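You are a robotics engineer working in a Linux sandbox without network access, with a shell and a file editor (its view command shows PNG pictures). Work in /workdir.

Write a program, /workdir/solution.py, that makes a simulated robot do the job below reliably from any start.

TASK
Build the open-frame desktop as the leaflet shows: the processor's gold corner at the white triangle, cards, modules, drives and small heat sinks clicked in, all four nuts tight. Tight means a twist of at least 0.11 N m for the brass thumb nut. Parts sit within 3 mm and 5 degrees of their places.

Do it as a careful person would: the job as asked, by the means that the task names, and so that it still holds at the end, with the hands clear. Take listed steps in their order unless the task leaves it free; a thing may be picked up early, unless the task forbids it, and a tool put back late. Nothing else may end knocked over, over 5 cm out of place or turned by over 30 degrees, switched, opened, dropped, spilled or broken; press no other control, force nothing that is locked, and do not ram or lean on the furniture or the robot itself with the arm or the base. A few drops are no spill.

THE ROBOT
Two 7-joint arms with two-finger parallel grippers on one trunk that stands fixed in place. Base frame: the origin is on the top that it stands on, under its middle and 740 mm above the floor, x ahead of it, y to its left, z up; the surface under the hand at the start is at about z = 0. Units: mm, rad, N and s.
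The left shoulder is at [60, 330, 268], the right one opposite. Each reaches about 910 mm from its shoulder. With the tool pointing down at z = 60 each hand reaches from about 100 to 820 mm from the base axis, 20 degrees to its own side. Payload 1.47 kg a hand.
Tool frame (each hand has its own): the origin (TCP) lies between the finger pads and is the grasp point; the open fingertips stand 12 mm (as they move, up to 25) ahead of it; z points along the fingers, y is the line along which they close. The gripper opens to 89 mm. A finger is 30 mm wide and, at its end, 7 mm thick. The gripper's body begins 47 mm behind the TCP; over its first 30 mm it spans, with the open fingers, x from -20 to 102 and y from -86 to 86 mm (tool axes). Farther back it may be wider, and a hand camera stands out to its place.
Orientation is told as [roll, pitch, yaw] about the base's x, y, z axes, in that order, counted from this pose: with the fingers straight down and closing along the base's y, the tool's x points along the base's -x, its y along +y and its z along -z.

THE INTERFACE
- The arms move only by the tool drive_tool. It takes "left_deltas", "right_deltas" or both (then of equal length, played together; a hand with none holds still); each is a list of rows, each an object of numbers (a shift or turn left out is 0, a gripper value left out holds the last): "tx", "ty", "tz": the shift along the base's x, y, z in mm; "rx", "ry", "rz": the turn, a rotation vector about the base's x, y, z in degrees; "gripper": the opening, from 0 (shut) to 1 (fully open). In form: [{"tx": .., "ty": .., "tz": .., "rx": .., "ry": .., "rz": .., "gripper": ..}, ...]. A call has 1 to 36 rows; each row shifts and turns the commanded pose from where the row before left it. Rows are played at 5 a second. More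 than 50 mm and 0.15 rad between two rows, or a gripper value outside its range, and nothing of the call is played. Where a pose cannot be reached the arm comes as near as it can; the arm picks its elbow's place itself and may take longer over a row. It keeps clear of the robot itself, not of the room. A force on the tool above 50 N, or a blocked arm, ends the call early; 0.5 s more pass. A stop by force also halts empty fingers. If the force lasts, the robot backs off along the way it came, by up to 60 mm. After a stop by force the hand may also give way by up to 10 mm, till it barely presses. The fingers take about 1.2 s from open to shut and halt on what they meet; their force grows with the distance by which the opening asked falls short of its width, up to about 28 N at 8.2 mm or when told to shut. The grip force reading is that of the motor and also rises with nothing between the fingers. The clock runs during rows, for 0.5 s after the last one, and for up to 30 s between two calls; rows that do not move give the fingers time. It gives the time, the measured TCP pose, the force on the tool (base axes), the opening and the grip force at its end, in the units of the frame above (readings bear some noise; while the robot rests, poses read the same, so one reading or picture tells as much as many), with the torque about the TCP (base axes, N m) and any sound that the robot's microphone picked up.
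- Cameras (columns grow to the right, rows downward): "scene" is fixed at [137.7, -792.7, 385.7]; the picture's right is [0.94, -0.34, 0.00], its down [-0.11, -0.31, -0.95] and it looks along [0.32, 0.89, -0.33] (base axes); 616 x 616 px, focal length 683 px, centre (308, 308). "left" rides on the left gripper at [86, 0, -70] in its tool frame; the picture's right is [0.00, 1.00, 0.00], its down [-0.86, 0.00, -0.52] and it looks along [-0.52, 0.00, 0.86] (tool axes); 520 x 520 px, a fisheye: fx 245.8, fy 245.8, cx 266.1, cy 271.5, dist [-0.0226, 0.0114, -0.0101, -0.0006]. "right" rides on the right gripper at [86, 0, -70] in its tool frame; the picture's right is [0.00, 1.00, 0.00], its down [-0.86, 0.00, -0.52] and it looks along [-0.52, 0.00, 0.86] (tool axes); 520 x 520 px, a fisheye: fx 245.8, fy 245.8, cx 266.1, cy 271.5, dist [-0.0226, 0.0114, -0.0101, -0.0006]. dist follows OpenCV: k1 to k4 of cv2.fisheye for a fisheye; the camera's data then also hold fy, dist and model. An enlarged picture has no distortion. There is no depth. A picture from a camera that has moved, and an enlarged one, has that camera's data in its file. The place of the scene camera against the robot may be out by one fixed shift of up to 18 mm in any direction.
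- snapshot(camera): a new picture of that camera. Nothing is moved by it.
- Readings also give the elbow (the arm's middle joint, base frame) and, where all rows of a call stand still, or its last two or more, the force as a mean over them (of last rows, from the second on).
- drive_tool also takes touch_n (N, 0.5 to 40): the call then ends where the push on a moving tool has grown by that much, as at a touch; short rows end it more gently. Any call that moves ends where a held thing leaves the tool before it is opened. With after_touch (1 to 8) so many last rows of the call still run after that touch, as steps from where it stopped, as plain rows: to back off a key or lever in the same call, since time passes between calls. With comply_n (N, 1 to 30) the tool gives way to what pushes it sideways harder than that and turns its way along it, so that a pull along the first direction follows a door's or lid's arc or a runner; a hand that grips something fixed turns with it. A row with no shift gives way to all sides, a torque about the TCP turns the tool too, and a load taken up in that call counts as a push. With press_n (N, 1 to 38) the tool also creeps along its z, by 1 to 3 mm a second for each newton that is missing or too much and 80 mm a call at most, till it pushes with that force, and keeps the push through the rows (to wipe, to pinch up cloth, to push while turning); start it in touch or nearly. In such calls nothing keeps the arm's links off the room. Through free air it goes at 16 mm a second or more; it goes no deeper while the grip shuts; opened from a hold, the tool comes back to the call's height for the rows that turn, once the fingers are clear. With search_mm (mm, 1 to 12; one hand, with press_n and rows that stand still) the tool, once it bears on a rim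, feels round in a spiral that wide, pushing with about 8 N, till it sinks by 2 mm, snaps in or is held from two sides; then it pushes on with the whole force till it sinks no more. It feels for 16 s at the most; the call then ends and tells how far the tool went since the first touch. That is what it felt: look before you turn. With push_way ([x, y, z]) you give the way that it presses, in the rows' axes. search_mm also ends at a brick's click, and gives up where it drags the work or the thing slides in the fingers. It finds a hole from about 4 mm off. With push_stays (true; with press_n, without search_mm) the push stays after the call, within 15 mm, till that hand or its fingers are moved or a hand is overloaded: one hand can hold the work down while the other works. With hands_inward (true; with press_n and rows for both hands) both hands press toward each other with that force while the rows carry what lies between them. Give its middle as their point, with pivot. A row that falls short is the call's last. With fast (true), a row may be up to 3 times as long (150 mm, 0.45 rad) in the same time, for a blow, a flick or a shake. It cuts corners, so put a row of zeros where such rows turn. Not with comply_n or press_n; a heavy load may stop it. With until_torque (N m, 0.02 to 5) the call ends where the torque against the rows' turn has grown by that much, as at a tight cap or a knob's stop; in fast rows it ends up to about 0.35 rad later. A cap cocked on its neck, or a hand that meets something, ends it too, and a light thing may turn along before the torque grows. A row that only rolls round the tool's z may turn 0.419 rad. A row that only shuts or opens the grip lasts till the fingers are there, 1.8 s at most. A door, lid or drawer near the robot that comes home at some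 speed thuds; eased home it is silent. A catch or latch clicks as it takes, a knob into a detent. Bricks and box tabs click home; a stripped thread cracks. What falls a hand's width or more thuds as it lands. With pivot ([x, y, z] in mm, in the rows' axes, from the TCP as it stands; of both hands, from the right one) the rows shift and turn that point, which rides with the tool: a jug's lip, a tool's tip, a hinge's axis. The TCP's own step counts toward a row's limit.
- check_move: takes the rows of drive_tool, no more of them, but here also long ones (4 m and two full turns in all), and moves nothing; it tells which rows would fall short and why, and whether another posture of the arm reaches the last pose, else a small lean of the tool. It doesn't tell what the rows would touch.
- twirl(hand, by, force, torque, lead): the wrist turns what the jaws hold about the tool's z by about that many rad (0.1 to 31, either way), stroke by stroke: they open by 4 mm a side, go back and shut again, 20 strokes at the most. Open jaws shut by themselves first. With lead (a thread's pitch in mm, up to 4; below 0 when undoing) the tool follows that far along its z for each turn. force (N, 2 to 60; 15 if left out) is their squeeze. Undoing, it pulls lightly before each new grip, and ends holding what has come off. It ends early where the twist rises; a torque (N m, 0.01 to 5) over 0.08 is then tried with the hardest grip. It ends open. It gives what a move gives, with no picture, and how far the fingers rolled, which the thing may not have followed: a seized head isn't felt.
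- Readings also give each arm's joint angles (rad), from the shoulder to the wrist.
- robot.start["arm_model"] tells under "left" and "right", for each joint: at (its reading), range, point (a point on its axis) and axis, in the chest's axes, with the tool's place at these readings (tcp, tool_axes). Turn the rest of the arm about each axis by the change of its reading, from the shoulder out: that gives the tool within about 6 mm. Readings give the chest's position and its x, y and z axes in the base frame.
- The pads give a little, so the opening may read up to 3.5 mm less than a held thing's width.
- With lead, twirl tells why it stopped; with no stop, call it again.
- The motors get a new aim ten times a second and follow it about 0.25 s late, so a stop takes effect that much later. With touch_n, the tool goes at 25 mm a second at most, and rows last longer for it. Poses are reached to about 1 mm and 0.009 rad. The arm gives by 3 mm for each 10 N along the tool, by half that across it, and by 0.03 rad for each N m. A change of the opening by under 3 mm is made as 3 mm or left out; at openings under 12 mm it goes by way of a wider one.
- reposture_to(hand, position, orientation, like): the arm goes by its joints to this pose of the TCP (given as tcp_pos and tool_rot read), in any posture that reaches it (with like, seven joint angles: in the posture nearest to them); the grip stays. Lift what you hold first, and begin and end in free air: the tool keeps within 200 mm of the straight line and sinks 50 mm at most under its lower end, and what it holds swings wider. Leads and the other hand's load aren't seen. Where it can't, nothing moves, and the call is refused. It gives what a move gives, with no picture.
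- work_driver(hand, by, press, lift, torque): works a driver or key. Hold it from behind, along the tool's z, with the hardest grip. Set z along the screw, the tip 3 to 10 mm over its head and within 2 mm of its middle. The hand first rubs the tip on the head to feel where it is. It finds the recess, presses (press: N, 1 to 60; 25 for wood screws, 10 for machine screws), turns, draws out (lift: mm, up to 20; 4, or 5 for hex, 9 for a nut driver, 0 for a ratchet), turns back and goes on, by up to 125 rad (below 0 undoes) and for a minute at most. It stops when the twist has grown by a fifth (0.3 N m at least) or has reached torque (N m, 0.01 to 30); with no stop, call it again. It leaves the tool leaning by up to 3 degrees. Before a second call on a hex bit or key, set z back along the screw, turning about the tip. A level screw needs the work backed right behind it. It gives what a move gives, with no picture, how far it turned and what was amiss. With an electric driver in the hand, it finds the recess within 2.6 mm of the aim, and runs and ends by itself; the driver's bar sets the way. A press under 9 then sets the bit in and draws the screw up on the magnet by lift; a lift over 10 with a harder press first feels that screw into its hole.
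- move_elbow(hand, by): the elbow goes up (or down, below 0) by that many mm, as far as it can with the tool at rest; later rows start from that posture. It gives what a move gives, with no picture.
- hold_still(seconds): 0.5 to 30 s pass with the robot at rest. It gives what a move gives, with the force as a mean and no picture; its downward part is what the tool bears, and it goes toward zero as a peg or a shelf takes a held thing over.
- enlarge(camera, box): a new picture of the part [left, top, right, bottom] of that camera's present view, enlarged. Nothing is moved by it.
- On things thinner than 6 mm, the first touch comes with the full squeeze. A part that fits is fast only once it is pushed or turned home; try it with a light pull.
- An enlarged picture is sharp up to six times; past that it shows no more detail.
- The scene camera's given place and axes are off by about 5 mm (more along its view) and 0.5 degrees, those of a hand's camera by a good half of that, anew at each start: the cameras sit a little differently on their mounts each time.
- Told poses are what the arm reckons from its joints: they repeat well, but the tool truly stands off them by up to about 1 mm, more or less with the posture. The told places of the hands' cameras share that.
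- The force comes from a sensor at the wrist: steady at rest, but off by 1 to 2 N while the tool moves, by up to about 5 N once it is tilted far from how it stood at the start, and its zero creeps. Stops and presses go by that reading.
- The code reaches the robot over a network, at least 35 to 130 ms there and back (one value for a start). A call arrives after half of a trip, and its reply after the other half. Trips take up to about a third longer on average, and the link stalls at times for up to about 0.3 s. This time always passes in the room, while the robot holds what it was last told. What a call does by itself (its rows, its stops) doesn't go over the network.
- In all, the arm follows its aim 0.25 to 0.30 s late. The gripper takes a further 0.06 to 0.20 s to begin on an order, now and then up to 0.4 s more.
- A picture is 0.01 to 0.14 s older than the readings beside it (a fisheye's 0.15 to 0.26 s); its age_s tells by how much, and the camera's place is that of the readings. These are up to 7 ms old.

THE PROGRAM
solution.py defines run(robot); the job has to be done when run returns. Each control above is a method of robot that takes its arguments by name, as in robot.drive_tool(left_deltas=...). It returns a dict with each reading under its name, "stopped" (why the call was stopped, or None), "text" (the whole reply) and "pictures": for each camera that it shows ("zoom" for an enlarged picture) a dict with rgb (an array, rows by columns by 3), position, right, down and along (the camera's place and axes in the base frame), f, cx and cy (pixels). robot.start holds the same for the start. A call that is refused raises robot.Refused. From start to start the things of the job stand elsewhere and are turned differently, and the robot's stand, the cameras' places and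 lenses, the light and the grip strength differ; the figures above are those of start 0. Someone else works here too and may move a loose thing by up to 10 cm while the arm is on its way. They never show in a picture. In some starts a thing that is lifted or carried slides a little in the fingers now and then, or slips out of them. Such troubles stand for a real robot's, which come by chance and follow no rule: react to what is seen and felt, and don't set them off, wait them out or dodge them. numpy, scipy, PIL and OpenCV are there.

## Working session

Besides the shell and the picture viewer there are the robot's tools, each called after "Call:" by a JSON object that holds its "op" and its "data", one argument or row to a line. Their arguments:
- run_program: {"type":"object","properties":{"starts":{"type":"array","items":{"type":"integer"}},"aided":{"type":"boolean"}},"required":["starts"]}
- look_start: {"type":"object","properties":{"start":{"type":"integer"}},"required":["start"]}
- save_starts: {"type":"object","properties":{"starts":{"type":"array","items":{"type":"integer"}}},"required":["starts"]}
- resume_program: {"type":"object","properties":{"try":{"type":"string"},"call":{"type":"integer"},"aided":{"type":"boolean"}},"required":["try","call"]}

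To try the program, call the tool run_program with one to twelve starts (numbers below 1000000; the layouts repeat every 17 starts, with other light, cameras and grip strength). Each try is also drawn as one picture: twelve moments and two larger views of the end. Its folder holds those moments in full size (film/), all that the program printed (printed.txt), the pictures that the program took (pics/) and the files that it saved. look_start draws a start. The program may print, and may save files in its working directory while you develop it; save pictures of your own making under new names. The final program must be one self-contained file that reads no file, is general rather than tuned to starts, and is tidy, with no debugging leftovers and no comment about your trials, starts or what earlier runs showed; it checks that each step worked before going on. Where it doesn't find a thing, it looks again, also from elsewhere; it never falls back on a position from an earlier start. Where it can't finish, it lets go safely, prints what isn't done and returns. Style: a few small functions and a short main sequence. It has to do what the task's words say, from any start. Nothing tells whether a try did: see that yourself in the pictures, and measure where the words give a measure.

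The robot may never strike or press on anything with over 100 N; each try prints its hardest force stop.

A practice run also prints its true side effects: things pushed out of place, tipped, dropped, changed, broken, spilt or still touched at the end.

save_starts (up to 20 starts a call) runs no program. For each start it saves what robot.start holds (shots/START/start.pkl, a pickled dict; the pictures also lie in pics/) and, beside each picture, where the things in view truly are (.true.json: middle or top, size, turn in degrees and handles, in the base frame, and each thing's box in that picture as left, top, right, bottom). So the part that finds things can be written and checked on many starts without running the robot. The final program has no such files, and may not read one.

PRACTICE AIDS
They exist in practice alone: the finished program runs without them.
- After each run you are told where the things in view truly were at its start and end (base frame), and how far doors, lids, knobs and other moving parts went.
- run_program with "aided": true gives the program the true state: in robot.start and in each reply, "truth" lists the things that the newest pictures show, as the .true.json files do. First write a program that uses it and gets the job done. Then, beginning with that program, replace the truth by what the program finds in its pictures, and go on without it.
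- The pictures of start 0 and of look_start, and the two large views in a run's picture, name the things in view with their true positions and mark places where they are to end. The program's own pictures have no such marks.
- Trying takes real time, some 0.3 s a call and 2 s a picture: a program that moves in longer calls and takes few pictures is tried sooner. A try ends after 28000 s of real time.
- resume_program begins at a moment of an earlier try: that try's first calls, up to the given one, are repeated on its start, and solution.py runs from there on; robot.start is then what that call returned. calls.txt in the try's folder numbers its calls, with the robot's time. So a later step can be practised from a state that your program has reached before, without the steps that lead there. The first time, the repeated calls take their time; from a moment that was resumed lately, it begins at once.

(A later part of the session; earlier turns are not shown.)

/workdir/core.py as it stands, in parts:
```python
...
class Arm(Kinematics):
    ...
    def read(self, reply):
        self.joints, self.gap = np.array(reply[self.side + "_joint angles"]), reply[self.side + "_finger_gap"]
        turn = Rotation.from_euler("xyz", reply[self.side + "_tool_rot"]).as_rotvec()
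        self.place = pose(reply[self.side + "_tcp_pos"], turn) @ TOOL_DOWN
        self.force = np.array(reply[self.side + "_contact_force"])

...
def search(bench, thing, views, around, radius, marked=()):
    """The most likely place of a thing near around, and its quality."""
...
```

```bash
cd /workdir; python3 lg.py 023_start59 7 -v | cut -c1-260 | head -90
```

```text
## 023_start59
 7 thumb nut
STATE 7 call 633 real 2224
search thumb nut r22 q0.89 at [126.2,-9.0,5.6] up [0.0,0.0,1.0] err  (1.6s)
choose thumb nut right [(17.6,[0.0,0.0,30.0],[0.0,0.0,-1.0],1.2)] (3.4s)
  640 t1419 drive r 1x{gripper: 0.29} {} -> [228.5,-102.5,122.9] F [0.0,0.5,0.3] g 25.0 
  fit take #643 q0.60 d [0.16,0.66,-0.03] [0.1,0.1,0.4] f1478 err 
  644 t1424 drive r 2x{tx: 0.3,ty: 0.5,tz: -20.03,rx: 0.13,ry: 0.11,rz: 0.42} {} -> [126.2,-8.6,75.3] F [0.1,0.4,0.4] g 25.0 
  645 t1426 drive r 12x{tx: -0.07,ty: 0.1,tz: -45.0} {touch_n: 5} -> [126.1,-8.7,30.5] F [0.1,0.5,0.7] g 25.0 
  646 t1428 drive r 1x{gripper: 0.0} {} -> [126.1,-8.7,30.6] F [0.2,0.6,0.6] g 17.9 
  647 t1430 drive r 5x{tx: -0.31,ty: -0.34,tz: 22.58,rx: -0.03,ry: 0.05,rz: 0.02} {touch_n: np.float64(14.7)} -> [126.1,-8.8,52.9] F [0.2,0.6,0.1] g 17.9 
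  648 t1431 drive r 3x{tz: 38.0} {} -> [126.0,-8.7,91.6] F [0.0,0.5,0.1] g 17.9 
  fit check_hold #650 q0.58 d [0.38,0.71,0.69] [0.0,1.6,0.0] f1435 err 
choose thumb nut right [(18.9,[-1.0,0.0,31.0],[0.0,-0.03,-1.0],0.0)] (0.2s)
  fit check_hold #653 q0.54 d [0.15,-0.46,0.34] [0.0,0.5,0.0] f1438 err 
  fit check_frame #655 q0.22 d [-0.28,-0.42,-0.42] [0.4,0.0,0.0] f961 err 
  656 t1440 drive r 7x{tx: 0.18,ty: -1.2,tz: -32.25,ry: 0.32} {touch_n: 4} -> [372.1,193.3,119.0] F [0.1,0.3,0.2] g 17.9 
  fit check_hold #658 q0.45 d [0.06,0.17,-0.13] [-0.1,0.4,0.0] f1440 err 
  fit check_frame #660 q0.21 d [0.14,0.54,0.94] [0.0,-0.1,0.1] f858 err 
  661 t1444 drive r 3x{tx: 0.02,ty: 0.67,tz: -4.2,rx: -0.26,ry: 0.22,rz: 0.11} {touch_n: 4} -> [372.5,193.7,115.0] F [0.0,0.8,0.4] g 17.9 
HEIGHT feel [0.4,-0.5,11.9]
  662 t1446 drive r 9x{tz: -19.95} {touch_n: 4} -> [373.3,194.8,106.1] F [0.2,1.1,0.9] g 17.9 {'stopped': ' touch'}
HEIGHT feel [-0.7,0.3,3.0]
  663 t1453 drive r 5x{} {press_n: 10,push_way: [0,0,-1],search_mm: 2.5} -> [373.1,194.4,106.0] F [0.2,1.1,0.8] g 17.9 {'stopped': ' it sank and bears again,or is held from two sides; th','t
     TEXT right joints allow a turn about the tool's z of: [3.491,-3.491] | the right tool went since the first touch: [-0.3,-0.5,-0.2] | stopped in row 5 (right hand): it sank and bears again,or 
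HEIGHT set_ [-0.9,0.4,2.9]
  664 t1454 drive r 1x{gripper: 0.29} {} -> [373.0,194.4,105.8] F [0.0,0.5,0.4] g 25.6 
  665 t1455 drive r 4x{tx: 0.98,ty: 0.24,tz: 64.79} {} -> [373.9,194.6,170.8] F [-0.1,0.4,0.2] g 25.6 
  666 t1456 drive r 1x{gripper: 0.29} {} -> [374.1,194.7,170.9] F [0.0,0.5,0.3] g 25.6 
  fit check_frame #669 q0.21 d [-0.03,-0.43,-0.61] [0.2,0.0,-0.1] f931 err 
  670 t1461 drive r 11x{tx: -0.13,ty: -0.72,tz: -37.2,rx: 0.39,ry: -1.04,rz: 74.91} {touch_n: 5} -> [372.8,192.8,102.8] F [0.1,0.5,0.4] g 25.6 
  671 t1470 twirl r  {hand: right,by: 2.6179938779914944,lead: 0.7,torque: 0.16} -> [370.7,193.5,102.3] F [0.3,0.4,0.3] g 27.5 {'fingers rolled': 2.618,'strokes': 2} J [1.09,0.59,-0.07,1.6,
     TEXT fingers rolled: 2.618 | strokes: 2
  672 t1474 drive r 22x{tx: 2.22,ty: -0.65,tz: 0.24,rx: 0.47,ry: -2.39,rz: 149.87} {touch_n: 5} -> [372.8,193.8,102.8] F [-0.1,0.6,0.1] g 27.5 
  673 t1483 twirl r  {hand: right,by: 2.6179938779914944,lead: 0.7,torque: 0.16} -> [371.7,194.1,102.4] F [0.2,0.5,0.4] g 26.9 {'fingers rolled': 2.618,'strokes': 2} J [1.02,0.59,0.02,1.6,
     TEXT fingers rolled: 2.618 | strokes: 2
  674 t1488 drive r 22x{tx: 1.22,ty: -1.25,tz: -0.15,rx: 0.25,ry: -2.44,rz: 150.15} {touch_n: 5} -> [374.3,191.4,102.3] F [0.0,0.5,0.4] g 26.9 
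  675 t1496 twirl r  {hand: right,by: 2.6179938779914944,lead: 0.7,torque: 0.16} -> [370.1,194.1,103.3] F [-0.1,0.8,0.0] g 28.2 {'fingers rolled': 2.618,'strokes': 2} J [1.0,0.58,0.04,1.6,
     TEXT fingers rolled: 2.618 | strokes: 2
  676 t1501 drive r 22x{tx: 2.82,ty: -1.25,tz: -1.34,rx: 0.47,ry: -2.39,rz: 150.04} {touch_n: 5} -> [372.4,192.0,100.3] F [0.1,0.7,0.2] g 28.2 
  677 t1510 twirl r  {hand: right,by: 2.6179938779914944,lead: 0.7,torque: 0.16} -> [371.2,193.6,101.2] F [0.1,0.5,0.3] g 27.5 {'fingers rolled': 2.618,'strokes': 2} J [1.0,0.59,0.04,1.6,-
     TEXT fingers rolled: 2.618 | strokes: 2
  678 t1515 drive r 22x{tx: 1.72,ty: -0.75,tz: 0.47,rx: 0.34,ry: -2.31,rz: 149.87} {touch_n: 5} -> [373.5,194.2,100.5] F [0.1,0.7,0.1] g 27.5 
  679 t1523 twirl r  {hand: right,by: 2.6179938779914944,lead: 0.7,torque: 0.16} -> [371.6,193.7,100.3] F [0.0,0.7,0.1] g 26.9 {'fingers rolled': 2.618,'strokes': 2} J [0.99,0.59,0.05,1.6,
     TEXT fingers rolled: 2.618 | strokes: 2
  680 t1528 drive r 22x{tx: 1.32,ty: -0.85,tz: 1.08,rx: 0.38,ry: -1.96,rz: 149.87} {touch_n: 5} -> [374.0,194.1,100.8] F [0.1,0.8,0.2] g 26.9 
  681 t1537 twirl r  {hand: right,by: 2.6179938779914944,lead: 0.7,torque: 0.16} -> [372.2,193.5,101.0] F [0.3,0.6,-0.1] g 28.2 {'fingers rolled': 2.618,'strokes': 2} J [0.98,0.59,0.06,1.61
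     TEXT fingers rolled: 2.618 | strokes: 2
  682 t1542 drive r 22x{tx: 0.72,ty: -0.65,rx: 0.21,ry: -2.51,rz: 150.27} {touch_n: 5} -> [372.6,193.7,100.9] F [-0.3,0.7,0.1] g 28.2 
  683 t1561 twirl r  {hand: right,by: 2.6179938779914944,lead: 0.7,torque: 0.16} -> [371.9,193.6,100.8] F [0.1,0.6,0.2] g 26.9 {'stopped': 'the twist at the wrist rose to the torque asked for',
     TEXT fingers rolled: 1.431 | strokes: 3 | stopped: the twist at the wrist rose to the torque asked for
  684 t1562 drive r 3x{tx: 1.02,ty: -0.75,tz: 0.13,rx: 0.03,ry: 0.23,rz: -17.01} {touch_n: 5} -> [373.1,192.7,100.8] F [0.3,0.6,-0.2] g 26.9 
  685 t1575 twirl r  {hand: right,by: -2.6179938779914944,lead: -0.7,torque: 0.16} -> [372.2,194.2,101.1] F [0.0,0.5,0.0] g 27.5 {'fingers rolled': -2.618,'strokes': 2} J [0.6,0.67,0.56,1.5
     TEXT fingers rolled: -2.618 | strokes: 2
  686 t1580 drive r 22x{tx: 0.72,ty: -1.35,tz: 0.12,rx: -0.82,ry: 2.0,rz: -149.99} {touch_n: 5} -> [372.2,192.4,101.5] F [0.3,0.9,0.0] g 27.5 
  687 t1591 twirl r  {hand: right,by: -2.6179938779914944,lead: -0.7,torque: 0.16} -> [372.4,193.8,101.8] F [0.1,0.6,-0.1] g 28.2 {'fingers rolled': -2.618,'strokes': 2} J [0.6,0.67,0.56,1.
     TEXT fingers rolled: -2.618 | strokes: 2
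  688 t1596 drive r 22x{tx: 0.52,ty: -0.95,tz: -0.29,rx: -0.31,ry: 1.94,rz: -150.17} {touch_n: 5} -> [372.0,194.0,101.5] F [0.1,0.6,-0.1] g 28.2 
  689 t1606 twirl r  {hand: right,by: -2.6179938779914944,lead: -0.7,torque: 0.16} -> [372.6,193.1,101.8] F [0.3,0.5,0.1] g 27.5 {'fingers rolled': -2.618,'strokes': 2} J [0.59,0.67,0.56,1.
     TEXT fingers rolled: -2.618 | strokes: 2
  690 t1611 drive r 22x{tx: 0.32,ty: -0.25,rx: -0.34,ry: 2.16,rz: -149.71} {touch_n: 5} -> [372.8,193.2,101.9] F [-0.1,0.6,0.0] g 27.5 
  691 t1622 twirl r  {hand: right,by: -2.6179938779914944,lead: -0.7,torque: 0.16} -> [372.3,194.0,102.1] F [0.1,0.6,0.1] g 27.5 {'fingers rolled': -2.618,'strokes': 2} J [0.59,0.67,0.56,1.
     TEXT fingers rolled: -2.618 | strokes: 2
  692 t1627 drive r 22x{tx: 0.62,ty: -1.15,rx: -0.43,ry: 2.03,rz: -149.94} {touch_n: 5} -> [372.6,191.8,102.1] F [-0.1,0.6,0.3] g 27.5 
  693 t1638 twirl r  {hand: right,by: -2.6179938779914944,lead: -0.7,torque: 0.16} -> [372.1,194.1,102.4] F [0.0,0.4,0.0] g 28.2 {'fingers rolled': -2.618,'strokes': 2} J [0.59,0.67,0.56,1.
     TEXT fingers rolled: -2.618 | strokes: 2
  694 t1643 drive r 22x{tx: 0.82,ty: -1.25,rx: -0.56,ry: 2.11,rz: -149.93} {touch_n: 5} -> [372.1,192.2,103.0] F [0.4,0.5,-0.3] g 28.2 
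  695 t1654 twirl r  {hand: right,by: -2.6179938779914944,lead: -0.7,torque: 0.16} -> [372.6,193.5,103.1] F [0.1,0.6,0.0] g 27.5 {'fingers rolled': -2.618,'strokes': 2} J [0.59,0.67,0.56,1.
     TEXT fingers rolled: -2.618 | strokes: 2
  696 t1659 drive r 22x{tx: 0.32,ty: -0.65,tz: -0.42,rx: -0.52,ry: 2.18,rz: -149.93} {touch_n: 5} -> [372.7,193.5,103.0] F [0.1,0.4,0.2] g 27.5 
  697 t1670 twirl r  {hand: right,by: -2.6179938779914944,lead: -0.7,torque: 0.16} -> [372.5,193.6,103.2] F [-0.1,0.5,0.2] g 27.5 {'fingers rolled': -2.618,'strokes': 2} J [0.59,0.67,0.56,1
     TEXT fingers rolled: -2.618 | strokes: 2
  698 t1675 drive r 22x{tx: 0.42,ty: -0.75,tz: -0.23,rx: -0.28,ry: 2.12,rz: -149.82} {touch_n: 5} -> [372.6,193.4,103.5] F [0.0,1.1,0.4] g 27.5 
  699 t1683 twirl r  {hand: right,by: -2.6179938779914944,lead: -0.7,torque: 0.16} -> [373.0,192.8,108.4] F [0.1,0.4,-0.2] g 17.9 {'stopped': 'it has come off its thread and is still held','fi
     TEXT fingers rolled: -2.618 | strokes: 2 | stopped: it has come off its thread and is still held
  700 t1684 drive r 1x{gripper: 0.29} {} -> [373.1,192.8,108.3] F [-0.1,0.4,0.1] g 25.9 
  701 t1686 drive r 4x{tx: 0.37,ty: -0.98,tz: 64.89} {} -> [373.6,191.8,173.2] F [0.2,-0.1,0.2] g 25.9 
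screw_down SCREWED False after -3.8 (267.2s)
SAY thumb nut: the thumb nut is not home
  705 t1694 drive l 1x{gripper: 1.0} {} -> [152.3,511.7,311.2] F [0.6,0.2,-0.4] g 89.0 
  734 t1727 drive r 1x{gripper: 1.0} {} -> [110.4,-165.6,310.4] F [0.0,0.6,0.0] g 88.3 
follow frame [0.0,-1.5,-0.1,-0.2,0.0,-0.5]
follow parts rack [-0.2,0.1,0.3,0.0,0.0,0.0]
follow card rack [0.2,-0.2,0.4,0.0,0.0,-0.1]
STATE s751 call 751 real 2597
  truth []
search thumb nut r600 q0.58 at [372.7,192.3,80.1] up [-0.02,0.0,1.0] err  (11.3s)
STATE s761 call 761 real 2625
  truth []
search thumb nut r22 q0.70 at [372.2,191.9,80.7] up [0.0,0.01,1.0] err  (9.1s)
```

```bash
cd /workdir; python3 lg.py 023_start62 7 -v | grep -v TEXT | cut -c1-230 | head -80
```

```text
## 023_start62
 7 thumb nut
STATE 7 call 507 real 1941
search thumb nut r22 q0.79 at [291.7,-18.0,5.7] up [0.0,0.0,1.0] err  (4.0s)
choose thumb nut right [(17.6,[0.0,0.0,30.0],[0.0,0.0,-1.0],1.2)] (8.2s)
  514 t1207 drive r 1x{gripper: 0.29} {} -> [273.9,17.0,182.7] F [-0.1,0.1,-0.1] g 26.8 
  fit take #517 q0.62 d [-0.09,-0.39,0.02] [0.2,-0.4,-1.2] f1480 err 
  518 t1211 drive r 2x{tx: -0.56,ty: -0.67,tz: -19.99,rx: 0.25,ry: -0.38,rz: -1.21} {} -> [291.2,-18.4,75.3] F [0.6,0.2,-0.3] g 26.8 
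  519 t1214 drive r 12x{tx: 0.3,ty: 0.22,tz: -45.0} {touch_n: 5} -> [291.0,-18.9,30.8] F [0.4,-0.2,0.0] g 26.8 
  520 t1216 drive r 1x{gripper: 0.0} {} -> [291.0,-19.0,30.7] F [0.2,-0.3,-0.1] g 17.6 
  521 t1217 drive r 5x{tx: -0.5,ty: -0.45,tz: 22.54,rx: 0.24,rz: 0.07} {touch_n: np.float64(14.7)} -> [290.8,-19.3,53.2] F [0.0,0.4,-0.4] g 17.6 
  522 t1218 drive r 3x{tz: 38.0} {} -> [290.7,-19.6,91.6] F [0.2,0.1,-0.8] g 17.6 
  fit check_hold #524 q0.57 d [0.27,0.16,0.44] [-0.2,1.2,0.0] f1192 err 
choose thumb nut right [(18.6,[0.0,0.0,31.0],[-0.02,-0.01,-1.0],0.0)] (0.2s)
  fit check_hold #527 q0.42 d [0.14,-0.15,0.01] [-0.2,0.5,0.0] f1203 err 
  fit check_frame #529 q0.20 d [0.17,-0.76,-0.36] [0.4,0.0,0.1] f948 err 
  530 t1227 drive r 7x{tx: 0.47,ty: -1.29,tz: -32.5,ry: 0.44,rz: 0.05} {touch_n: 4} -> [304.9,168.0,120.6] F [0.2,0.1,0.2] g 17.6 
  fit check_hold #532 q0.37 d [0.2,0.06,0.16] [-0.1,0.2,0.0] f1204 err 
  fit check_frame #534 q0.19 d [0.16,0.56,0.46] [0.0,0.0,0.1] f846 err 
  535 t1232 drive r 3x{tx: 0.07,ty: 0.46,tz: -4.38,rx: -0.13,ry: 0.13,rz: 0.1} {touch_n: 4} -> [304.8,169.0,116.2] F [0.2,0.1,-0.4] g 17.6 
HEIGHT feel [0.2,-0.1,12.1]
  536 t1234 drive r 9x{tz: -20.07} {touch_n: 4} -> [304.7,169.3,106.0] F [0.0,0.3,0.3] g 17.6 {'stopped': ' touch'}
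HEIGHT feel [-0.1,-0.2,1.9]
  537 t1249 drive r 5x{} {press_n: 10,push_way: [0,0,-1],search_mm: 2.5} -> [304.6,169.5,105.3] F [0.8,0.2,0.8] g 17.6 {'stopped': ' it sank and bears again,or is held from two sides; th','t
HEIGHT set_ [-0.2,0.0,1.2]
  538 t1250 drive r 1x{gripper: 0.29} {} -> [304.5,169.4,105.1] F [0.1,0.1,0.0] g 25.6 
  539 t1252 drive r 4x{tx: 0.83,ty: 1.17,tz: 64.78} {} -> [305.2,171.0,169.9] F [0.2,0.2,-0.4] g 25.6 
  540 t1252 drive r 1x{gripper: 0.29} {} -> [305.2,171.1,170.0] F [0.2,0.1,-0.3] g 25.6 
  fit check_frame #543 q0.20 d [0.01,-0.49,0.17] [0.1,0.0,-0.1] f916 err 
  544 t1258 drive r 11x{tx: -0.05,ty: -0.63,tz: -36.37,rx: 0.16,ry: -0.69,rz: 74.94} {touch_n: 5} -> [304.0,168.1,104.8] F [0.6,0.2,-0.3] g 25.6 
  545 t1266 twirl r  {hand: right,by: 2.6179938779914944,lead: 0.7,torque: 0.16} -> [303.7,169.5,105.4] F [0.3,-0.2,-0.3] g 26.4 {'fingers rolled': 2.618,'strokes': 2} J [1.11,0.42,0.01,1.8
  546 t1271 drive r 22x{tx: 0.9,ty: -1.04,tz: -0.83,rx: 0.16,ry: -1.54,rz: 149.87} {touch_n: 5} -> [304.4,169.7,106.2] F [0.0,0.2,-0.1] g 26.4 
  547 t1279 twirl r  {hand: right,by: 2.6179938779914944,lead: 0.7,torque: 0.16} -> [304.5,170.2,105.8] F [0.3,0.0,-0.3] g 27.6 {'fingers rolled': 2.618,'strokes': 2} J [1.01,0.42,0.12,1.85
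  548 t1284 drive r 22x{tx: 0.1,ty: -1.74,tz: -1.52,rx: 0.13,ry: -1.44,rz: 150.27} {touch_n: 5} -> [305.0,167.7,104.1] F [0.3,0.0,-0.4] g 28.0 
  549 t1293 twirl r  {hand: right,by: 2.6179938779914944,lead: 0.7,torque: 0.16} -> [303.6,169.9,103.8] F [0.1,0.0,-0.1] g 26.4 {'fingers rolled': 2.618,'strokes': 2} J [0.99,0.42,0.14,1.86
  550 t1298 drive r 22x{tx: 1.0,ty: -1.44,tz: 0.19,rx: 0.41,ry: -1.58,rz: 149.87} {touch_n: 5} -> [304.0,167.0,104.4] F [0.0,0.2,-0.1] g 26.4 
  551 t1306 twirl r  {hand: right,by: 2.6179938779914944,lead: 0.7,torque: 0.16} -> [303.0,169.7,104.7] F [0.1,0.0,-0.3] g 26.4 {'fingers rolled': 2.618,'strokes': 2} J [0.98,0.42,0.15,1.86
  552 t1311 drive r 22x{tx: 1.6,ty: -1.24,tz: -1.0,rx: -0.18,ry: -1.54,rz: 149.98} {touch_n: 5} -> [305.2,167.5,105.5] F [0.0,0.1,-0.1] g 26.4 
  553 t1319 twirl r  {hand: right,by: 2.6179938779914944,lead: 0.7,torque: 0.16} -> [302.4,170.0,104.9] F [0.1,0.0,-0.3] g 27.6 {'fingers rolled': 2.618,'strokes': 2} J [0.97,0.42,0.16,1.86
  554 t1324 drive r 22x{tx: 2.2,ty: -1.54,tz: -1.5,rx: -0.21,ry: -1.09,rz: 150.09} {touch_n: 5} -> [304.3,167.7,102.6] F [0.2,0.3,-0.4] g 27.6 
  555 t1332 twirl r  {hand: right,by: 2.6179938779914944,lead: 0.7,torque: 0.16} -> [304.1,169.4,102.7] F [0.2,-0.2,-0.1] g 26.4 {'fingers rolled': 2.618,'strokes': 2} J [0.96,0.43,0.17,1.8
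  556 t1338 drive r 22x{tx: 0.5,ty: -0.94,tz: 0.41,ry: -1.33,rz: 150.15} {touch_n: 5} -> [304.5,169.0,103.0] F [0.2,0.3,0.0] g 26.4 
  557 t1349 twirl r  {hand: right,by: 2.6179938779914944,lead: 0.7,torque: 0.16} -> [304.8,169.4,103.0] F [0.3,0.1,-0.1] g 26.8 {'fingers rolled': 2.618,'strokes': 2} J [0.96,0.43,0.18,1.86
  558 t1354 drive r 22x{tx: -0.2,ty: -0.94,tz: -0.18,rx: -0.21,ry: -1.26,rz: 149.69} {touch_n: 5} -> [305.6,168.8,102.7] F [0.0,0.3,-0.3] g 26.8 
  559 t1367 twirl r  {hand: right,by: 2.6179938779914944,lead: 0.7,torque: 0.16} -> [304.8,168.6,102.7] F [0.3,0.1,-0.3] g 26.8 {'stopped': 'the twist at the wrist rose to the torque asked for'
  560 t1372 drive r 19x{tx: -0.2,ty: -0.14,rx: 0.18,ry: 1.34,rz: -127.9} {touch_n: 5} -> [304.6,168.7,102.6] F [0.3,0.1,-0.2] g 26.8 
  561 t1384 twirl r  {hand: right,by: -2.6179938779914944,lead: -0.7,torque: 0.16} -> [304.4,169.4,102.7] F [0.0,0.3,-0.3] g 26.8 {'stopped': 'the twist at the wrist rose to the torque asked fo
  562 t1385 drive r 1x{gripper: 0.29} {} -> [304.4,169.4,102.7] F [0.0,0.3,-0.5] g 26.8 
  563 t1386 drive r 4x{tx: -0.18,ty: -0.72,tz: 65.0} {} -> [304.1,168.8,167.7] F [0.6,-0.1,-0.1] g 26.8 
screw_down SCREWED False after 18.3 (151.7s)
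SAY thumb nut: the thumb nut is not home
  567 t1395 drive l 1x{gripper: 1.0} {} -> [137.3,461.7,310.7] F [0.3,-0.3,0.6] g 88.8 
  596 t1431 drive r 1x{gripper: 1.0} {} -> [118.7,-174.9,311.8] F [0.7,0.1,-0.1] g 88.8 
follow frame [0.4,1.0,-0.2,-0.2,0.0,-0.2]
follow parts rack [0.5,-0.6,0.2,0.0,0.0,-0.1]
follow card rack [-0.1,0.5,0.4,0.0,0.0,-0.1]
STATE s613 call 613 real 2222
  truth []
search thumb nut r600 q0.57 at [304.6,170.7,80.0] up [-0.02,0.01,1.0] err  (12.9s)
STATE s623 call 623 real 2252
  truth []
search thumb nut r22 q0.68 at [304.7,170.6,79.0] up [-0.01,0.0,1.0] err  (8.6s)
choose thumb nut right [(17.6,[0.0,0.0,30.0],[0.0,0.0,-1.0],1.1)] (4.5s)
  625 t1492 drive r 1x{gripper: 0.29} {} -> [307.4,-329.6,620.4] F [0.4,0.2,0.1] g 26.0 
  fit take #629 q0.58 d [-0.16,-0.84,0.59] [1.5,-0.4,0.0] f1480 err 
  630 t1498 drive r 2x{tx: -0.55,ty: -2.47,tz: -19.45,rx: 1.51,ry: -0.39,rz: -0.03} {} -> [304.2,166.6,149.2] F [-0.3,0.2,-0.2] g 26.0 
  631 t1502 drive r 12x{tx: 0.51,ty: 1.63,tz: -44.97} {touch_n: 5} -> [303.5,168.6,104.9] F [0.4,0.0,0.1] g 26.0 
  632 t1504 drive r 1x{gripper: 0.0} {} -> [304.4,168.5,104.9] F [2.6,0.4,0.1] g 17.6 
  633 t1505 drive r 5x{tx: 0.19,ty: -0.42,tz: 22.88,rx: 0.07,ry: 0.04} {touch_n: np.float64(6.8)} -> [304.4,168.5,104.9] F [1.6,0.2,0.2] g 17.6 {'stopped': ' the force on the tool changed by a
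  634 t1506 drive r 1x{rx: 0.12,ry: -0.05} {touch_n: 10} -> [304.4,168.5,104.9] F [1.0,-0.2,0.2] g 17.6 
  635 t1506 drive r 1x{gripper: 0.29} {} -> [304.1,168.6,104.8] F [0.4,0.2,0.3] g 25.6 
  636 t1508 drive r 4x{tx: -0.92,ty: -2.2,tz: 64.86,rx: -0.12,ry: 0.05} {} -> [303.3,165.8,169.1] F [0.1,-0.1,-0.3] g 25.6 
  637 t1509 drive r 1x{gripper: 0.29} {} -> [303.0,166.0,169.9] F [0.4,0.1,-0.2] g 25.6 
  fit check_frame #640 q0.21 d [-0.11,-1.59,-0.46] [0.2,0.1,0.1] f919 err 
  641 t1514 drive r 11x{ty: -1.86,tz: -39.09,rx: 0.21,ry: -0.61,rz: 75.14} {touch_n: 5} -> [305.3,168.0,102.2] F [0.3,-0.1,-0.2] g 25.6 
  642 t1527 twirl r  {hand: right,by: 2.6179938779914944,lead: 0.7,torque: 0.16} -> [305.4,168.5,102.1] F [0.5,-0.2,0.1] g 27.6 {'stopped': 'the twist at the wrist rose to the torque asked for'
  643 t1532 drive r 21x{tx: -0.57,ty: -0.63,rx: -0.1,ry: 1.57,rz: -141.41} {touch_n: 5} -> [305.0,169.0,102.1] F [0.4,-0.2,-0.1] g 27.6 
  644 t1543 twirl r  {hand: right,by: -2.6179938779914944,lead: -0.7,torque: 0.16} -> [303.9,170.0,102.2] F [0.4,-0.1,0.1] g 27.6 {'fingers rolled': -2.618,'strokes': 2} J [0.85,0.44,0.29,1
  645 t1548 drive r 22x{tx: 0.93,ty: -2.13,tz: 0.17,rx: -0.4,ry: 1.27,rz: -149.95} {touch_n: 5} -> [304.1,168.0,102.4] F [0.5,0.0,0.2] g 27.6 
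  646 t1559 twirl r  {hand: right,by: -2.6179938779914944,lead: -0.7,torque: 0.16} -> [305.1,169.0,102.5] F [0.4,-0.1,0.4] g 27.6 {'fingers rolled': -2.618,'strokes': 2} J [0.81,0.45,0.34,1
```

```bash
cd /workdir; cat > t24.py <<'E'
import glob,re,sys
for f in sorted(glob.glob('runs/0[12][389]_start*/dev.txt')+glob.glob('runs/02[012]_start*/dev.txt')):
    out=[]
    for t in open(f).read().split('=====')[1:]:
        if 'thumb nut' not in t.split('\n')[0]: continue
        h=None; o=[]; rolled=0; z0=None
        for l in t.splitlines():
            if l.startswith('HEIGHT set_'): h=eval(re.search(r'\[.*?\]',l).group(0))[2]
            m=re.search(r"twirl.*'fingers rolled': (-?[\d.]+)",l)
            if m and float(m.group(1))>0: rolled+=float(m.group(1))
            if l.startswith('screw_down'): o.append('%s/%.0f%s'%(h,rolled,'' if 'True' in l else 'X')); h=None; rolled=0
        out.append(t.split()[0]+':'+','.join(o))
    if out: print(f.split('/')[1],*out)
E
python3 t24.py
```

```text
018_start34 5:5.4/40 6:3.1/36 7:2.8/33 8:2.7/34
018_start36 5:5.0/40 6:4.4/38 7:4.9/32 8:3.6/39
018_start39 5:3.8/39 6:4.1/37 7:4.0/37 8:4.9/35
018_start44 5:5.4/39 6:3.6/37 7:3.7/36 8:3.0/35
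018_start46 5:3.9/40 6:3.5/39 7:2.7/32 8:3.4/33
019_start37 5:2.8/39 6:5.5/5X 7:2.3/4X 8:
019_start40 5:1.5/40 6:2.5/37 7:2.4/34 8:2.8/32X
019_start41 5:2.2/38 6:7.1/4X,2.6/39 7: 8:3.2/34
019_start42 5:2.3/51 6:3.1/51 7:4.6/9X 8:-3.5/79X
019_start43 5: 6:4.3/43 7:3.0/37 8:1.7/37
019_start45 5:2.5/41 6:2.8/37 7: 8:3.2/16
019_start50 5:6.8/44 6:3.1/38 7:3.0/38 8:7.6/5X
020_start39 5:5.0/39
020_start44 5:4.4/8X,None/38
022_start39 5:3.7/52
022_start42 5:3.2/52
022_start44 5:3.4/52
023_start52 5:-0.3/65X,4.1/0X 6:3.2/39 7:3.8/37 8:2.2/38
023_start53 5:3.2/0X,None/0X,5.5/0X,None/0X 6:2.3/49 7: 8:3.2/38
023_start54 5:3.4/40 6:2.2/39 7:1.9/37 8:2.4/36
023_start55 5:4.2/39 6:3.7/39 7:3.8/34 8:2.9/35
023_start56 5:2.4/40 6:2.1/38 7:2.0/37 8:3.1/35
023_start57 5:3.2/42 6:2.8/38 7:2.1/35 8:3.0/33
023_start58 5:3.1/39 6:3.2/39 7:2.9/37 8:3.0/36
023_start59 5:3.8/40 6:2.6/38 7:2.9/17X,None/18X,None/1X,None/16 8:3.7/34
023_start60 5:2.4/38 6:3.1/39 7:3.0/37 8:2.5/36
023_start61 5:4.1/39 6:3.5/38 7:4.6/35 8:3.8/33
023_start62 5:4.3/40 6:1.9/38 7:1.2/19X,None/0X,None/32 8:2.3/34
```

```bash
cd /workdir; python3 lg.py 023_start59 7 -v | grep -E "twirl|screw_down|SAY|search thumb|touch_n: np" | sed -n '17,200p' | sed -E "s/\{hand: (right|left),by: (-?)2.6[0-9]*,lead: -?0.7,torque: 0.16\}/\2/" | cut -c1-190; grep -E "^ +(683|559|561|642) " -A1 runs/023_start59/dev.txt runs/023_start62/dev.txt | grep -E "twirl" | cut -c1-600
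```

```text
  699 t1683 twirl r  - -> [373.0,192.8,108.4] F [0.1,0.4,-0.2] g 17.9 {'stopped': 'it has come off its thread and is still held','fi
screw_down SCREWED False after -3.8 (267.2s)
SAY thumb nut: the thumb nut is not home
search thumb nut r600 q0.58 at [372.7,192.3,80.1] up [-0.02,0.0,1.0] err  (11.3s)
search thumb nut r22 q0.70 at [372.2,191.9,80.7] up [0.0,0.01,1.0] err  (9.1s)
  780 t1820 twirl r   -> [371.9,193.5,102.7] F [0.1,0.2,0.3] g 28.2 {'fingers rolled': 2.618,'strokes': 2} J [1.08,0.59,-0.06,1.6,
  782 t1834 twirl r   -> [371.4,193.5,103.2] F [0.1,0.8,0.2] g 27.5 {'fingers rolled': 2.618,'strokes': 2} J [1.02,0.58,0.02,1.6,
  784 t1847 twirl r   -> [371.5,193.5,103.2] F [0.0,0.6,0.1] g 27.5 {'fingers rolled': 2.618,'strokes': 2} J [1.0,0.58,0.03,1.6,-
  786 t1860 twirl r   -> [372.5,193.5,101.1] F [-0.2,0.5,0.2] g 28.2 {'fingers rolled': 2.618,'strokes': 2} J [1.0,0.59,0.04,1.6,
  788 t1874 twirl r   -> [372.5,193.2,100.7] F [0.3,0.6,0.5] g 27.5 {'fingers rolled': 2.618,'strokes': 2} J [0.99,0.59,0.05,1.6,
  790 t1895 twirl r   -> [372.3,193.5,100.2] F [0.3,0.5,0.5] g 27.5 {'stopped': 'it turns too hard,or the strokes slip,at about 0.15
  792 t1911 twirl r   -> [372.6,193.3,101.5] F [0.2,0.5,0.3] g 26.9 {'fingers rolled': 2.618,'strokes': 2} J [0.98,0.59,0.07,1.6,
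  794 t1934 twirl r   -> [372.4,193.5,101.0] F [0.2,0.5,0.5] g 26.9 {'stopped': 'the twist at the wrist rose to the torque asked for',
  796 t1957 twirl r  - -> [372.0,193.8,102.1] F [0.2,0.4,0.4] g 26.9 {'fingers rolled': -2.618,'strokes': 3} J [0.59,0.67,0.56,1.
  798 t1974 twirl r  - -> [371.8,193.4,102.5] F [0.3,0.5,0.5] g 26.9 {'stopped': 'the twist at the wrist rose to the torque asked for
screw_down SCREWED False after 11.2 (200.9s)
SAY thumb nut: the thumb nut is not home
search thumb nut r600 q0.60 at [372.7,192.1,78.7] up [-0.01,0.0,1.0] err  (12.8s)
search thumb nut r22 q0.69 at [372.7,192.2,78.4] up [-0.01,0.01,1.0] err  (10.4s)
  867 t2084 drive l 5x{tx: -0.35,ty: 0.69,tz: 22.86,rx: 0.16,ry: -0.18,rz: 0.09} {touch_n: np.float64(6.6)} -> [371.6,192.8,103.7] F [0.5,0.7,-0.3] g 17.9 {'stopped': ' the force on the tool
  876 t2108 twirl l   -> [372.8,192.0,100.9] F [0.9,0.2,-0.6] g 26.9 {'stopped': 'the twist at the wrist rose to the torque asked for',
  878 t2125 twirl l  - -> [373.1,190.0,100.6] F [1.0,0.1,-0.7] g 26.9 {'stopped': 'the twist at the wrist rose to the torque asked for
screw_down SCREWED False after 11.4 (38.1s)
SAY thumb nut: the thumb nut is not home
search thumb nut r600 q0.52 at [372.5,192.4,78.5] up [-0.02,0.0,1.0] err  (19.6s)
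search thumb nut r22 q0.58 at [372.5,191.9,78.3] up [-0.01,0.0,1.0] err  (12.4s)
  956 t2264 twirl r   -> [372.2,193.6,101.0] F [0.5,0.4,0.2] g 27.5 {'fingers rolled': 2.618,'strokes': 3} J [0.98,0.59,0.06,1.59,
  958 t2278 twirl r   -> [371.4,194.0,100.9] F [0.2,0.5,0.1] g 27.5 {'fingers rolled': 2.618,'strokes': 2} J [1.02,0.59,0.01,1.59,
  960 t2292 twirl r   -> [369.3,194.3,101.5] F [0.0,0.2,0.3] g 26.9 {'fingers rolled': 2.618,'strokes': 2} J [1.01,0.59,0.03,1.6,
  962 t2308 twirl r   -> [371.1,194.0,99.5] F [0.0,0.6,0.4] g 27.5 {'fingers rolled': 2.618,'strokes': 2} J [1.0,0.6,0.04,1.6,-0.
  964 t2323 twirl r   -> [370.9,193.8,99.7] F [0.1,0.4,0.4] g 27.5 {'fingers rolled': 2.618,'strokes': 2} J [0.99,0.6,0.05,1.59,-
  966 t2339 twirl r   -> [371.6,193.6,99.3] F [0.1,0.4,0.2] g 27.5 {'fingers rolled': 2.618,'strokes': 2} J [0.98,0.6,0.06,1.59,-
  968 t2359 twirl r   -> [372.4,193.5,99.2] F [0.2,0.4,0.2] g 26.9 {'stopped': 'the twist at the wrist rose to the torque asked for',
screw_down SCREWED True after 27.9 (167.0s)
runs/023_start59/dev.txt:  559 t1076 twirl r  {hand: right, by: 2.6179938779914944, lead: 0.7, torque: 0.16} -> [376.8, 244.3, 100.0] F [0.4, 0.6, 0.2] g 26.2 {'fingers rolled': 2.618, 'strokes': 2} J [1.05, 0.77, 0.02, 1.3, -0.01, 1.07, 1.38] E [179.0, -120.0, 443.0]
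runs/023_start59/dev.txt:  561 t1099 twirl r  {hand: right, by: 2.6179938779914944, lead: 0.7, torque: 0.16} -> [375.8, 244.9, 99.5] F [0.7, 0.8, 0.2] g 26.2 {'fingers rolled': 2.618, 'strokes': 3} J [1.07, 0.77, -0.01, 1.31, 0.02, 1.06, 1.54] E [176.0, -119.0, 443.0]
runs/023_start59/dev.txt:  683 t1561 twirl r  {hand: right, by: 2.6179938779914944, lead: 0.7, torque: 0.16} -> [371.9, 193.6, 100.8] F [0.1, 0.6, 0.2] g 26.9 {'stopped': 'the twist at the wrist rose to the torque asked for', 'fingers rolled': 1.431, 'strokes': 3} J [0.93, 0.59, 0.12, 1.6, -0.07, 0.94, 1.09] E [179.0, -160.0, 482.0]
runs/023_start62/dev.txt:  559 t1367 twirl r  {hand: right, by: 2.6179938779914944, lead: 0.7, torque: 0.16} -> [304.8, 168.6, 102.7] F [0.3, 0.1, -0.3] g 26.8 {'stopped': 'the twist at the wrist rose to the torque asked for', 'fingers rolled': 0.297, 'strokes': 2} J [0.62, 0.49, 0.56, 1.86, -0.33, 0.88, -0.68] E [188.0, -205.0, 506.0]
runs/023_start62/dev.txt:  561 t1384 twirl r  {hand: right, by: -2.6179938779914944, lead: -0.7, torque: 0.16} -> [304.4, 169.4, 102.7] F [0.0, 0.3, -0.3] g 26.8 {'stopped': 'the twist at the wrist rose to the torque asked for', 'fingers rolled': -0.035, 'strokes': 2} J [0.92, 0.43, 0.22, 1.86, -0.12, 0.85, 1.18] E [154.0, -189.0, 513.0]
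runs/023_start62/dev.txt:  642 t1527 twirl r  {hand: right, by: 2.6179938779914944, lead: 0.7, torque: 0.16} -> [305.4, 168.5, 102.1] F [0.5, -0.2, 0.1] g 27.6 {'stopped': 'the twist at the wrist rose to the torque asked for', 'fingers rolled': 0.017, 'strokes': 2} J [0.92, 0.43, 0.21, 1.86, -0.11, 0.85, -1.06] E [153.0, -189.0, 513.0]
```

```bash
cd /workdir; python3 lg.py 023_start62 7 -v | grep -E "twirl|screw_down|SAY|search thumb|touch_n: np" | sed -n '10,200p' | sed -E "s/\{hand: (right|left),by: (-?)2.6[0-9]*,lead: -?0.7,torque: 0.16\}/\2/" | cut -c1-170; ls runs/023_start59 | head -30; cat runs/023_start59/printed.txt | tail -30
```

```text
  559 t1367 twirl r   -> [304.8,168.6,102.7] F [0.3,0.1,-0.3] g 26.8 {'stopped': 'the twist at the wrist rose to the torque asked for'
  561 t1384 twirl r  - -> [304.4,169.4,102.7] F [0.0,0.3,-0.3] g 26.8 {'stopped': 'the twist at the wrist rose to the torque asked fo
screw_down SCREWED False after 18.3 (151.7s)
SAY thumb nut: the thumb nut is not home
search thumb nut r600 q0.57 at [304.6,170.7,80.0] up [-0.02,0.01,1.0] err  (12.9s)
search thumb nut r22 q0.68 at [304.7,170.6,79.0] up [-0.01,0.0,1.0] err  (8.6s)
  633 t1505 drive r 5x{tx: 0.19,ty: -0.42,tz: 22.88,rx: 0.07,ry: 0.04} {touch_n: np.float64(6.8)} -> [304.4,168.5,104.9] F [1.6,0.2,0.2] g 17.6 {'stopped': ' the force on
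  642 t1527 twirl r   -> [305.4,168.5,102.1] F [0.5,-0.2,0.1] g 27.6 {'stopped': 'the twist at the wrist rose to the torque asked for'
  644 t1543 twirl r  - -> [303.9,170.0,102.2] F [0.4,-0.1,0.1] g 27.6 {'fingers rolled': -2.618,'strokes': 2} J [0.85,0.44,0.29,1
  646 t1559 twirl r  - -> [305.1,169.0,102.5] F [0.4,-0.1,0.4] g 27.6 {'fingers rolled': -2.618,'strokes': 2} J [0.81,0.45,0.34,1
  648 t1575 twirl r  - -> [303.9,169.9,103.9] F [0.4,-0.3,0.2] g 28.0 {'fingers rolled': -2.618,'strokes': 2} J [0.74,0.46,0.41,1
  650 t1591 twirl r  - -> [304.5,169.1,104.7] F [0.2,-0.1,-0.2] g 27.6 {'fingers rolled': -2.618,'strokes': 2} J [0.7,0.46,0.46,1
  652 t1607 twirl r  - -> [304.4,169.7,103.3] F [0.4,0.1,-0.2] g 27.6 {'fingers rolled': -2.618,'strokes': 2} J [0.66,0.48,0.51,1
  654 t1623 twirl r  - -> [304.4,169.6,103.8] F [0.5,-0.1,0.0] g 28.0 {'fingers rolled': -2.618,'strokes': 2} J [0.63,0.48,0.55,1
  656 t1639 twirl r  - -> [304.2,169.9,104.0] F [0.6,-0.3,-0.2] g 27.6 {'fingers rolled': -2.618,'strokes': 2} J [0.61,0.49,0.57,
  658 t1653 twirl r  - -> [304.5,169.0,109.1] F [0.3,0.2,-0.5] g 18.0 {'stopped': 'it has come off its thread and is still held','fi
screw_down SCREWED False after -2.1 (211.2s)
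SAY thumb nut: the thumb nut is not home
search thumb nut r600 q0.53 at [304.7,170.7,81.4] up [-0.01,0.01,1.0] err  (12.8s)
search thumb nut r22 q0.69 at [304.9,170.3,81.0] up [0.0,0.0,1.0] err  (9.1s)
  727 t1768 drive l 5x{tx: -0.72,ty: -0.45,tz: 22.36,rx: 0.1,ry: 0.19,rz: -0.17} {touch_n: np.float64(6.7)} -> [303.5,170.9,106.0] F [-2.0,-1.7,0.6] g 18.0 {'stopped': ' 
  736 t1786 twirl l   -> [304.2,169.3,104.2] F [-0.4,0.1,0.5] g 27.6 {'fingers rolled': 2.618,'strokes': 2} J [0.7,-0.41,-0.13,2.83
  738 t1799 twirl l   -> [304.0,170.0,103.7] F [-0.4,0.1,0.4] g 26.4 {'fingers rolled': 2.618,'strokes': 2} J [0.65,-0.41,-0.07,2.8
  740 t1813 twirl l   -> [304.0,169.7,103.4] F [-0.2,-0.1,0.3] g 28.0 {'fingers rolled': 2.618,'strokes': 2} J [0.64,-0.4,-0.06,2.8
  742 t1827 twirl l   -> [304.0,169.9,103.3] F [-0.2,0.0,0.4] g 27.6 {'fingers rolled': 2.618,'strokes': 2} J [0.63,-0.4,-0.05,2.83
  744 t1840 twirl l   -> [304.1,170.1,103.0] F [-0.3,0.1,0.3] g 26.4 {'fingers rolled': 2.618,'strokes': 2} J [0.63,-0.4,-0.05,2.83
  746 t1853 twirl l   -> [304.0,170.1,102.6] F [-0.4,0.0,0.4] g 28.0 {'fingers rolled': 2.618,'strokes': 2} J [0.62,-0.41,-0.04,2.8
  748 t1870 twirl l   -> [303.8,169.5,102.2] F [-0.3,-0.1,0.5] g 26.8 {'fingers rolled': 2.618,'strokes': 2} J [0.62,-0.4,-0.04,2.8
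  750 t1885 twirl l   -> [304.0,169.9,101.7] F [-0.5,0.1,0.4] g 26.8 {'fingers rolled': 2.618,'strokes': 2} J [0.61,-0.4,-0.03,2.83
  752 t1899 twirl l   -> [304.1,170.2,101.4] F [-0.5,-0.1,0.6] g 26.4 {'fingers rolled': 2.618,'strokes': 2} J [0.61,-0.4,-0.03,2.8
  754 t1914 twirl l   -> [303.7,169.7,101.3] F [-0.5,-0.1,0.4] g 26.4 {'fingers rolled': 2.618,'strokes': 2} J [0.61,-0.4,-0.03,2.8
  756 t1930 twirl l   -> [304.1,170.2,101.1] F [-0.4,0.0,0.3] g 28.0 {'fingers rolled': 2.618,'strokes': 2} J [0.61,-0.4,-0.03,2.83
  758 t1946 twirl l   -> [303.8,169.6,100.8] F [-0.7,-0.3,0.4] g 26.8 {'fingers rolled': 2.618,'strokes': 2} J [0.61,-0.4,-0.03,2.8
  760 t1966 twirl l   -> [304.1,170.0,100.7] F [-0.6,-0.3,0.1] g 26.8 {'stopped': 'the twist at the wrist rose to the torque asked for'
screw_down SCREWED True after 30.2 (281.2s)
calls.txt
dev.txt
film
film.png
ov
pics
printed.txt
solution.py
start.pkl
state_0.pkl
state_1.pkl
state_10.pkl
state_11.pkl
state_12.pkl
state_13.pkl
state_14.pkl
state_15.pkl
state_16.pkl
state_17.pkl
state_18.pkl
state_2.pkl
state_3.pkl
state_4.pkl
state_5.pkl
state_6.pkl
state_7.pkl
state_8.pkl
state_9.pkl
state_s1454.pkl
state_s1464.pkl
chipset heat sink: no grip gets the chipset heat sink into its place
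chipset heat sink: no grip gets the chipset heat sink into its place
chipset heat sink: no grip gets the chipset heat sink into its place
chipset heat sink: no grip gets the chipset heat sink into its place
FAILED chipset heat sink
thumb nut: the thumb nut is not home
thumb nut: the thumb nut is not home
thumb nut: the thumb nut is not home
coin cell: the fingers missed the coin cell
coin cell: the fingers missed the coin cell
coin cell: the fingers missed the coin cell
coin cell: the coin cell is no longer where it was
coin cell: the fingers missed the coin cell
coin cell: the coin cell is no longer where it was
coin cell: the coin cell is no longer where it was
coin cell: the fingers missed the coin cell
coin cell: the fingers missed the coin cell
FAILED coin cell
flash module: no grip gets the flash module into its place
flash module: no grip gets the flash module into its place
flash module: no grip gets the flash module into its place
flash module: no grip gets the flash module into its place
flash module: no grip gets the flash module into its place
flash module: no grip gets the flash module into its place
flash module: no grip gets the flash module into its place
flash module: no grip gets the flash module into its place
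flash module: the flash module was not found
FAILED flash module
The desktop is built.
ASKEW power t4 y0
```

```bash
cd /workdir; cat > t25.py <<'E'
import glob,re,sys,numpy as np
for f in sorted(glob.glob('runs/02[23]_start*/dev.txt')):
    out=[]
    for t in open(f).read().split('=====')[1:]:
        if 'thumb nut' not in t.split('\n')[0]: continue
        o=[]; T=[]; D=[]; S=''
        for l in t.splitlines():
            m=re.search(r"drive \w 2\dx(\{.*?\}) \{touch_n: 5",l)
            if m and 'rz: 1' in l:
                d=dict((a,float(b)) for a,b in re.findall(r'(\w+): (-?[\d.]+)',m.group(1))); T.append([d.get('rx',0),d.get('ry',0)]); D.append([d.get('tx',0),d.get('ty',0)])
            m=re.search(r"twirl.*'strokes': (\d+)",l)
            if m: S+=m.group(1)
            if l.startswith('screw_down'):
                if T: o.append('t%.1f d%.1f %s%s'%(np.linalg.norm(np.mean(T,0))/2.618,np.linalg.norm(np.mean(D,0)),S,'' if 'True' in l else 'X'))
                T=[]; D=[]; S=''
        out.append(t.split()[0]+':'+','.join(o))
    if out: print(f.split('/')[1][-2:],' | '.join(out))
E
python3 t25.py
```

```text
39 5:t0.1 d1.9 22222222222222222224
42 5:t0.4 d2.7 22222222222222222223
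44 5:t0.5 d2.9 22222222222222222223
52 5:t0.3 d4.6 2222242222222222222222222X | 6:t0.2 d1.2 2222222222222252 | 7:t0.5 d2.0 222222222222222 | 8:t0.2 d3.1 222222222222223
53 5: | 6:t0.2 d0.4 2222222222222222223 | 7: | 8:t0.2 d0.4 222222222222223
54 5:t0.5 d1.6 2222222222222222 | 6:t0.2 d1.0 222222222222223 | 7:t0.8 d1.6 222222222222222 | 8:t0.4 d0.1 22222222222224
55 5:t0.4 d0.1 222222222222224 | 6:t0.2 d0.9 222222222222223 | 7:t0.7 d2.4 22222222222222 | 8:t0.3 d0.7 22222222222232
56 5:t0.3 d0.4 2222222222222242 | 6:t0.1 d0.2 222222222222223 | 7:t0.6 d2.3 222222222222222 | 8:t0.1 d0.4 22222222222223
57 5:t0.4 d0.9 22222222222222222 | 6:t0.3 d0.8 222222222222223 | 7:t0.6 d1.5 22222222222222 | 8:t0.4 d1.3 22222222222232
58 5:t0.1 d0.3 222222222222223 | 6:t0.2 d0.3 2222222222222222 | 7:t0.4 d1.9 222222222222222 | 8:t0.0 d0.1 22222222222224
59 5:t0.3 d0.8 2222222222222232 | 6:t0.3 d0.6 222222222222222 | 7:t0.9 d1.9 222222322222222X,t0.9 d1.1 2222232232X,t0.6 d2.5 3222222 | 8:t0.3 d0.9 22222222222222
60 5:t0.3 d1.0 222222222222224 | 6:t0.3 d0.2 222222222222223 | 7:t0.4 d1.5 222222222222222 | 8:t0.1 d0.5 22222222222223
61 5:t0.3 d1.5 2222222222222242 | 6:t0.5 d2.0 222222222222223 | 7:t0.3 d0.4 22222222222222 | 8:t0.3 d1.7 2222222222223
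62 5:t0.3 d3.0 2222222222222232 | 6:t0.1 d0.2 222222222222223 | 7:t0.5 d1.5 222222222X,t0.3 d0.5 2222222222222 | 8:t0.2 d0.6 22222222222222
```

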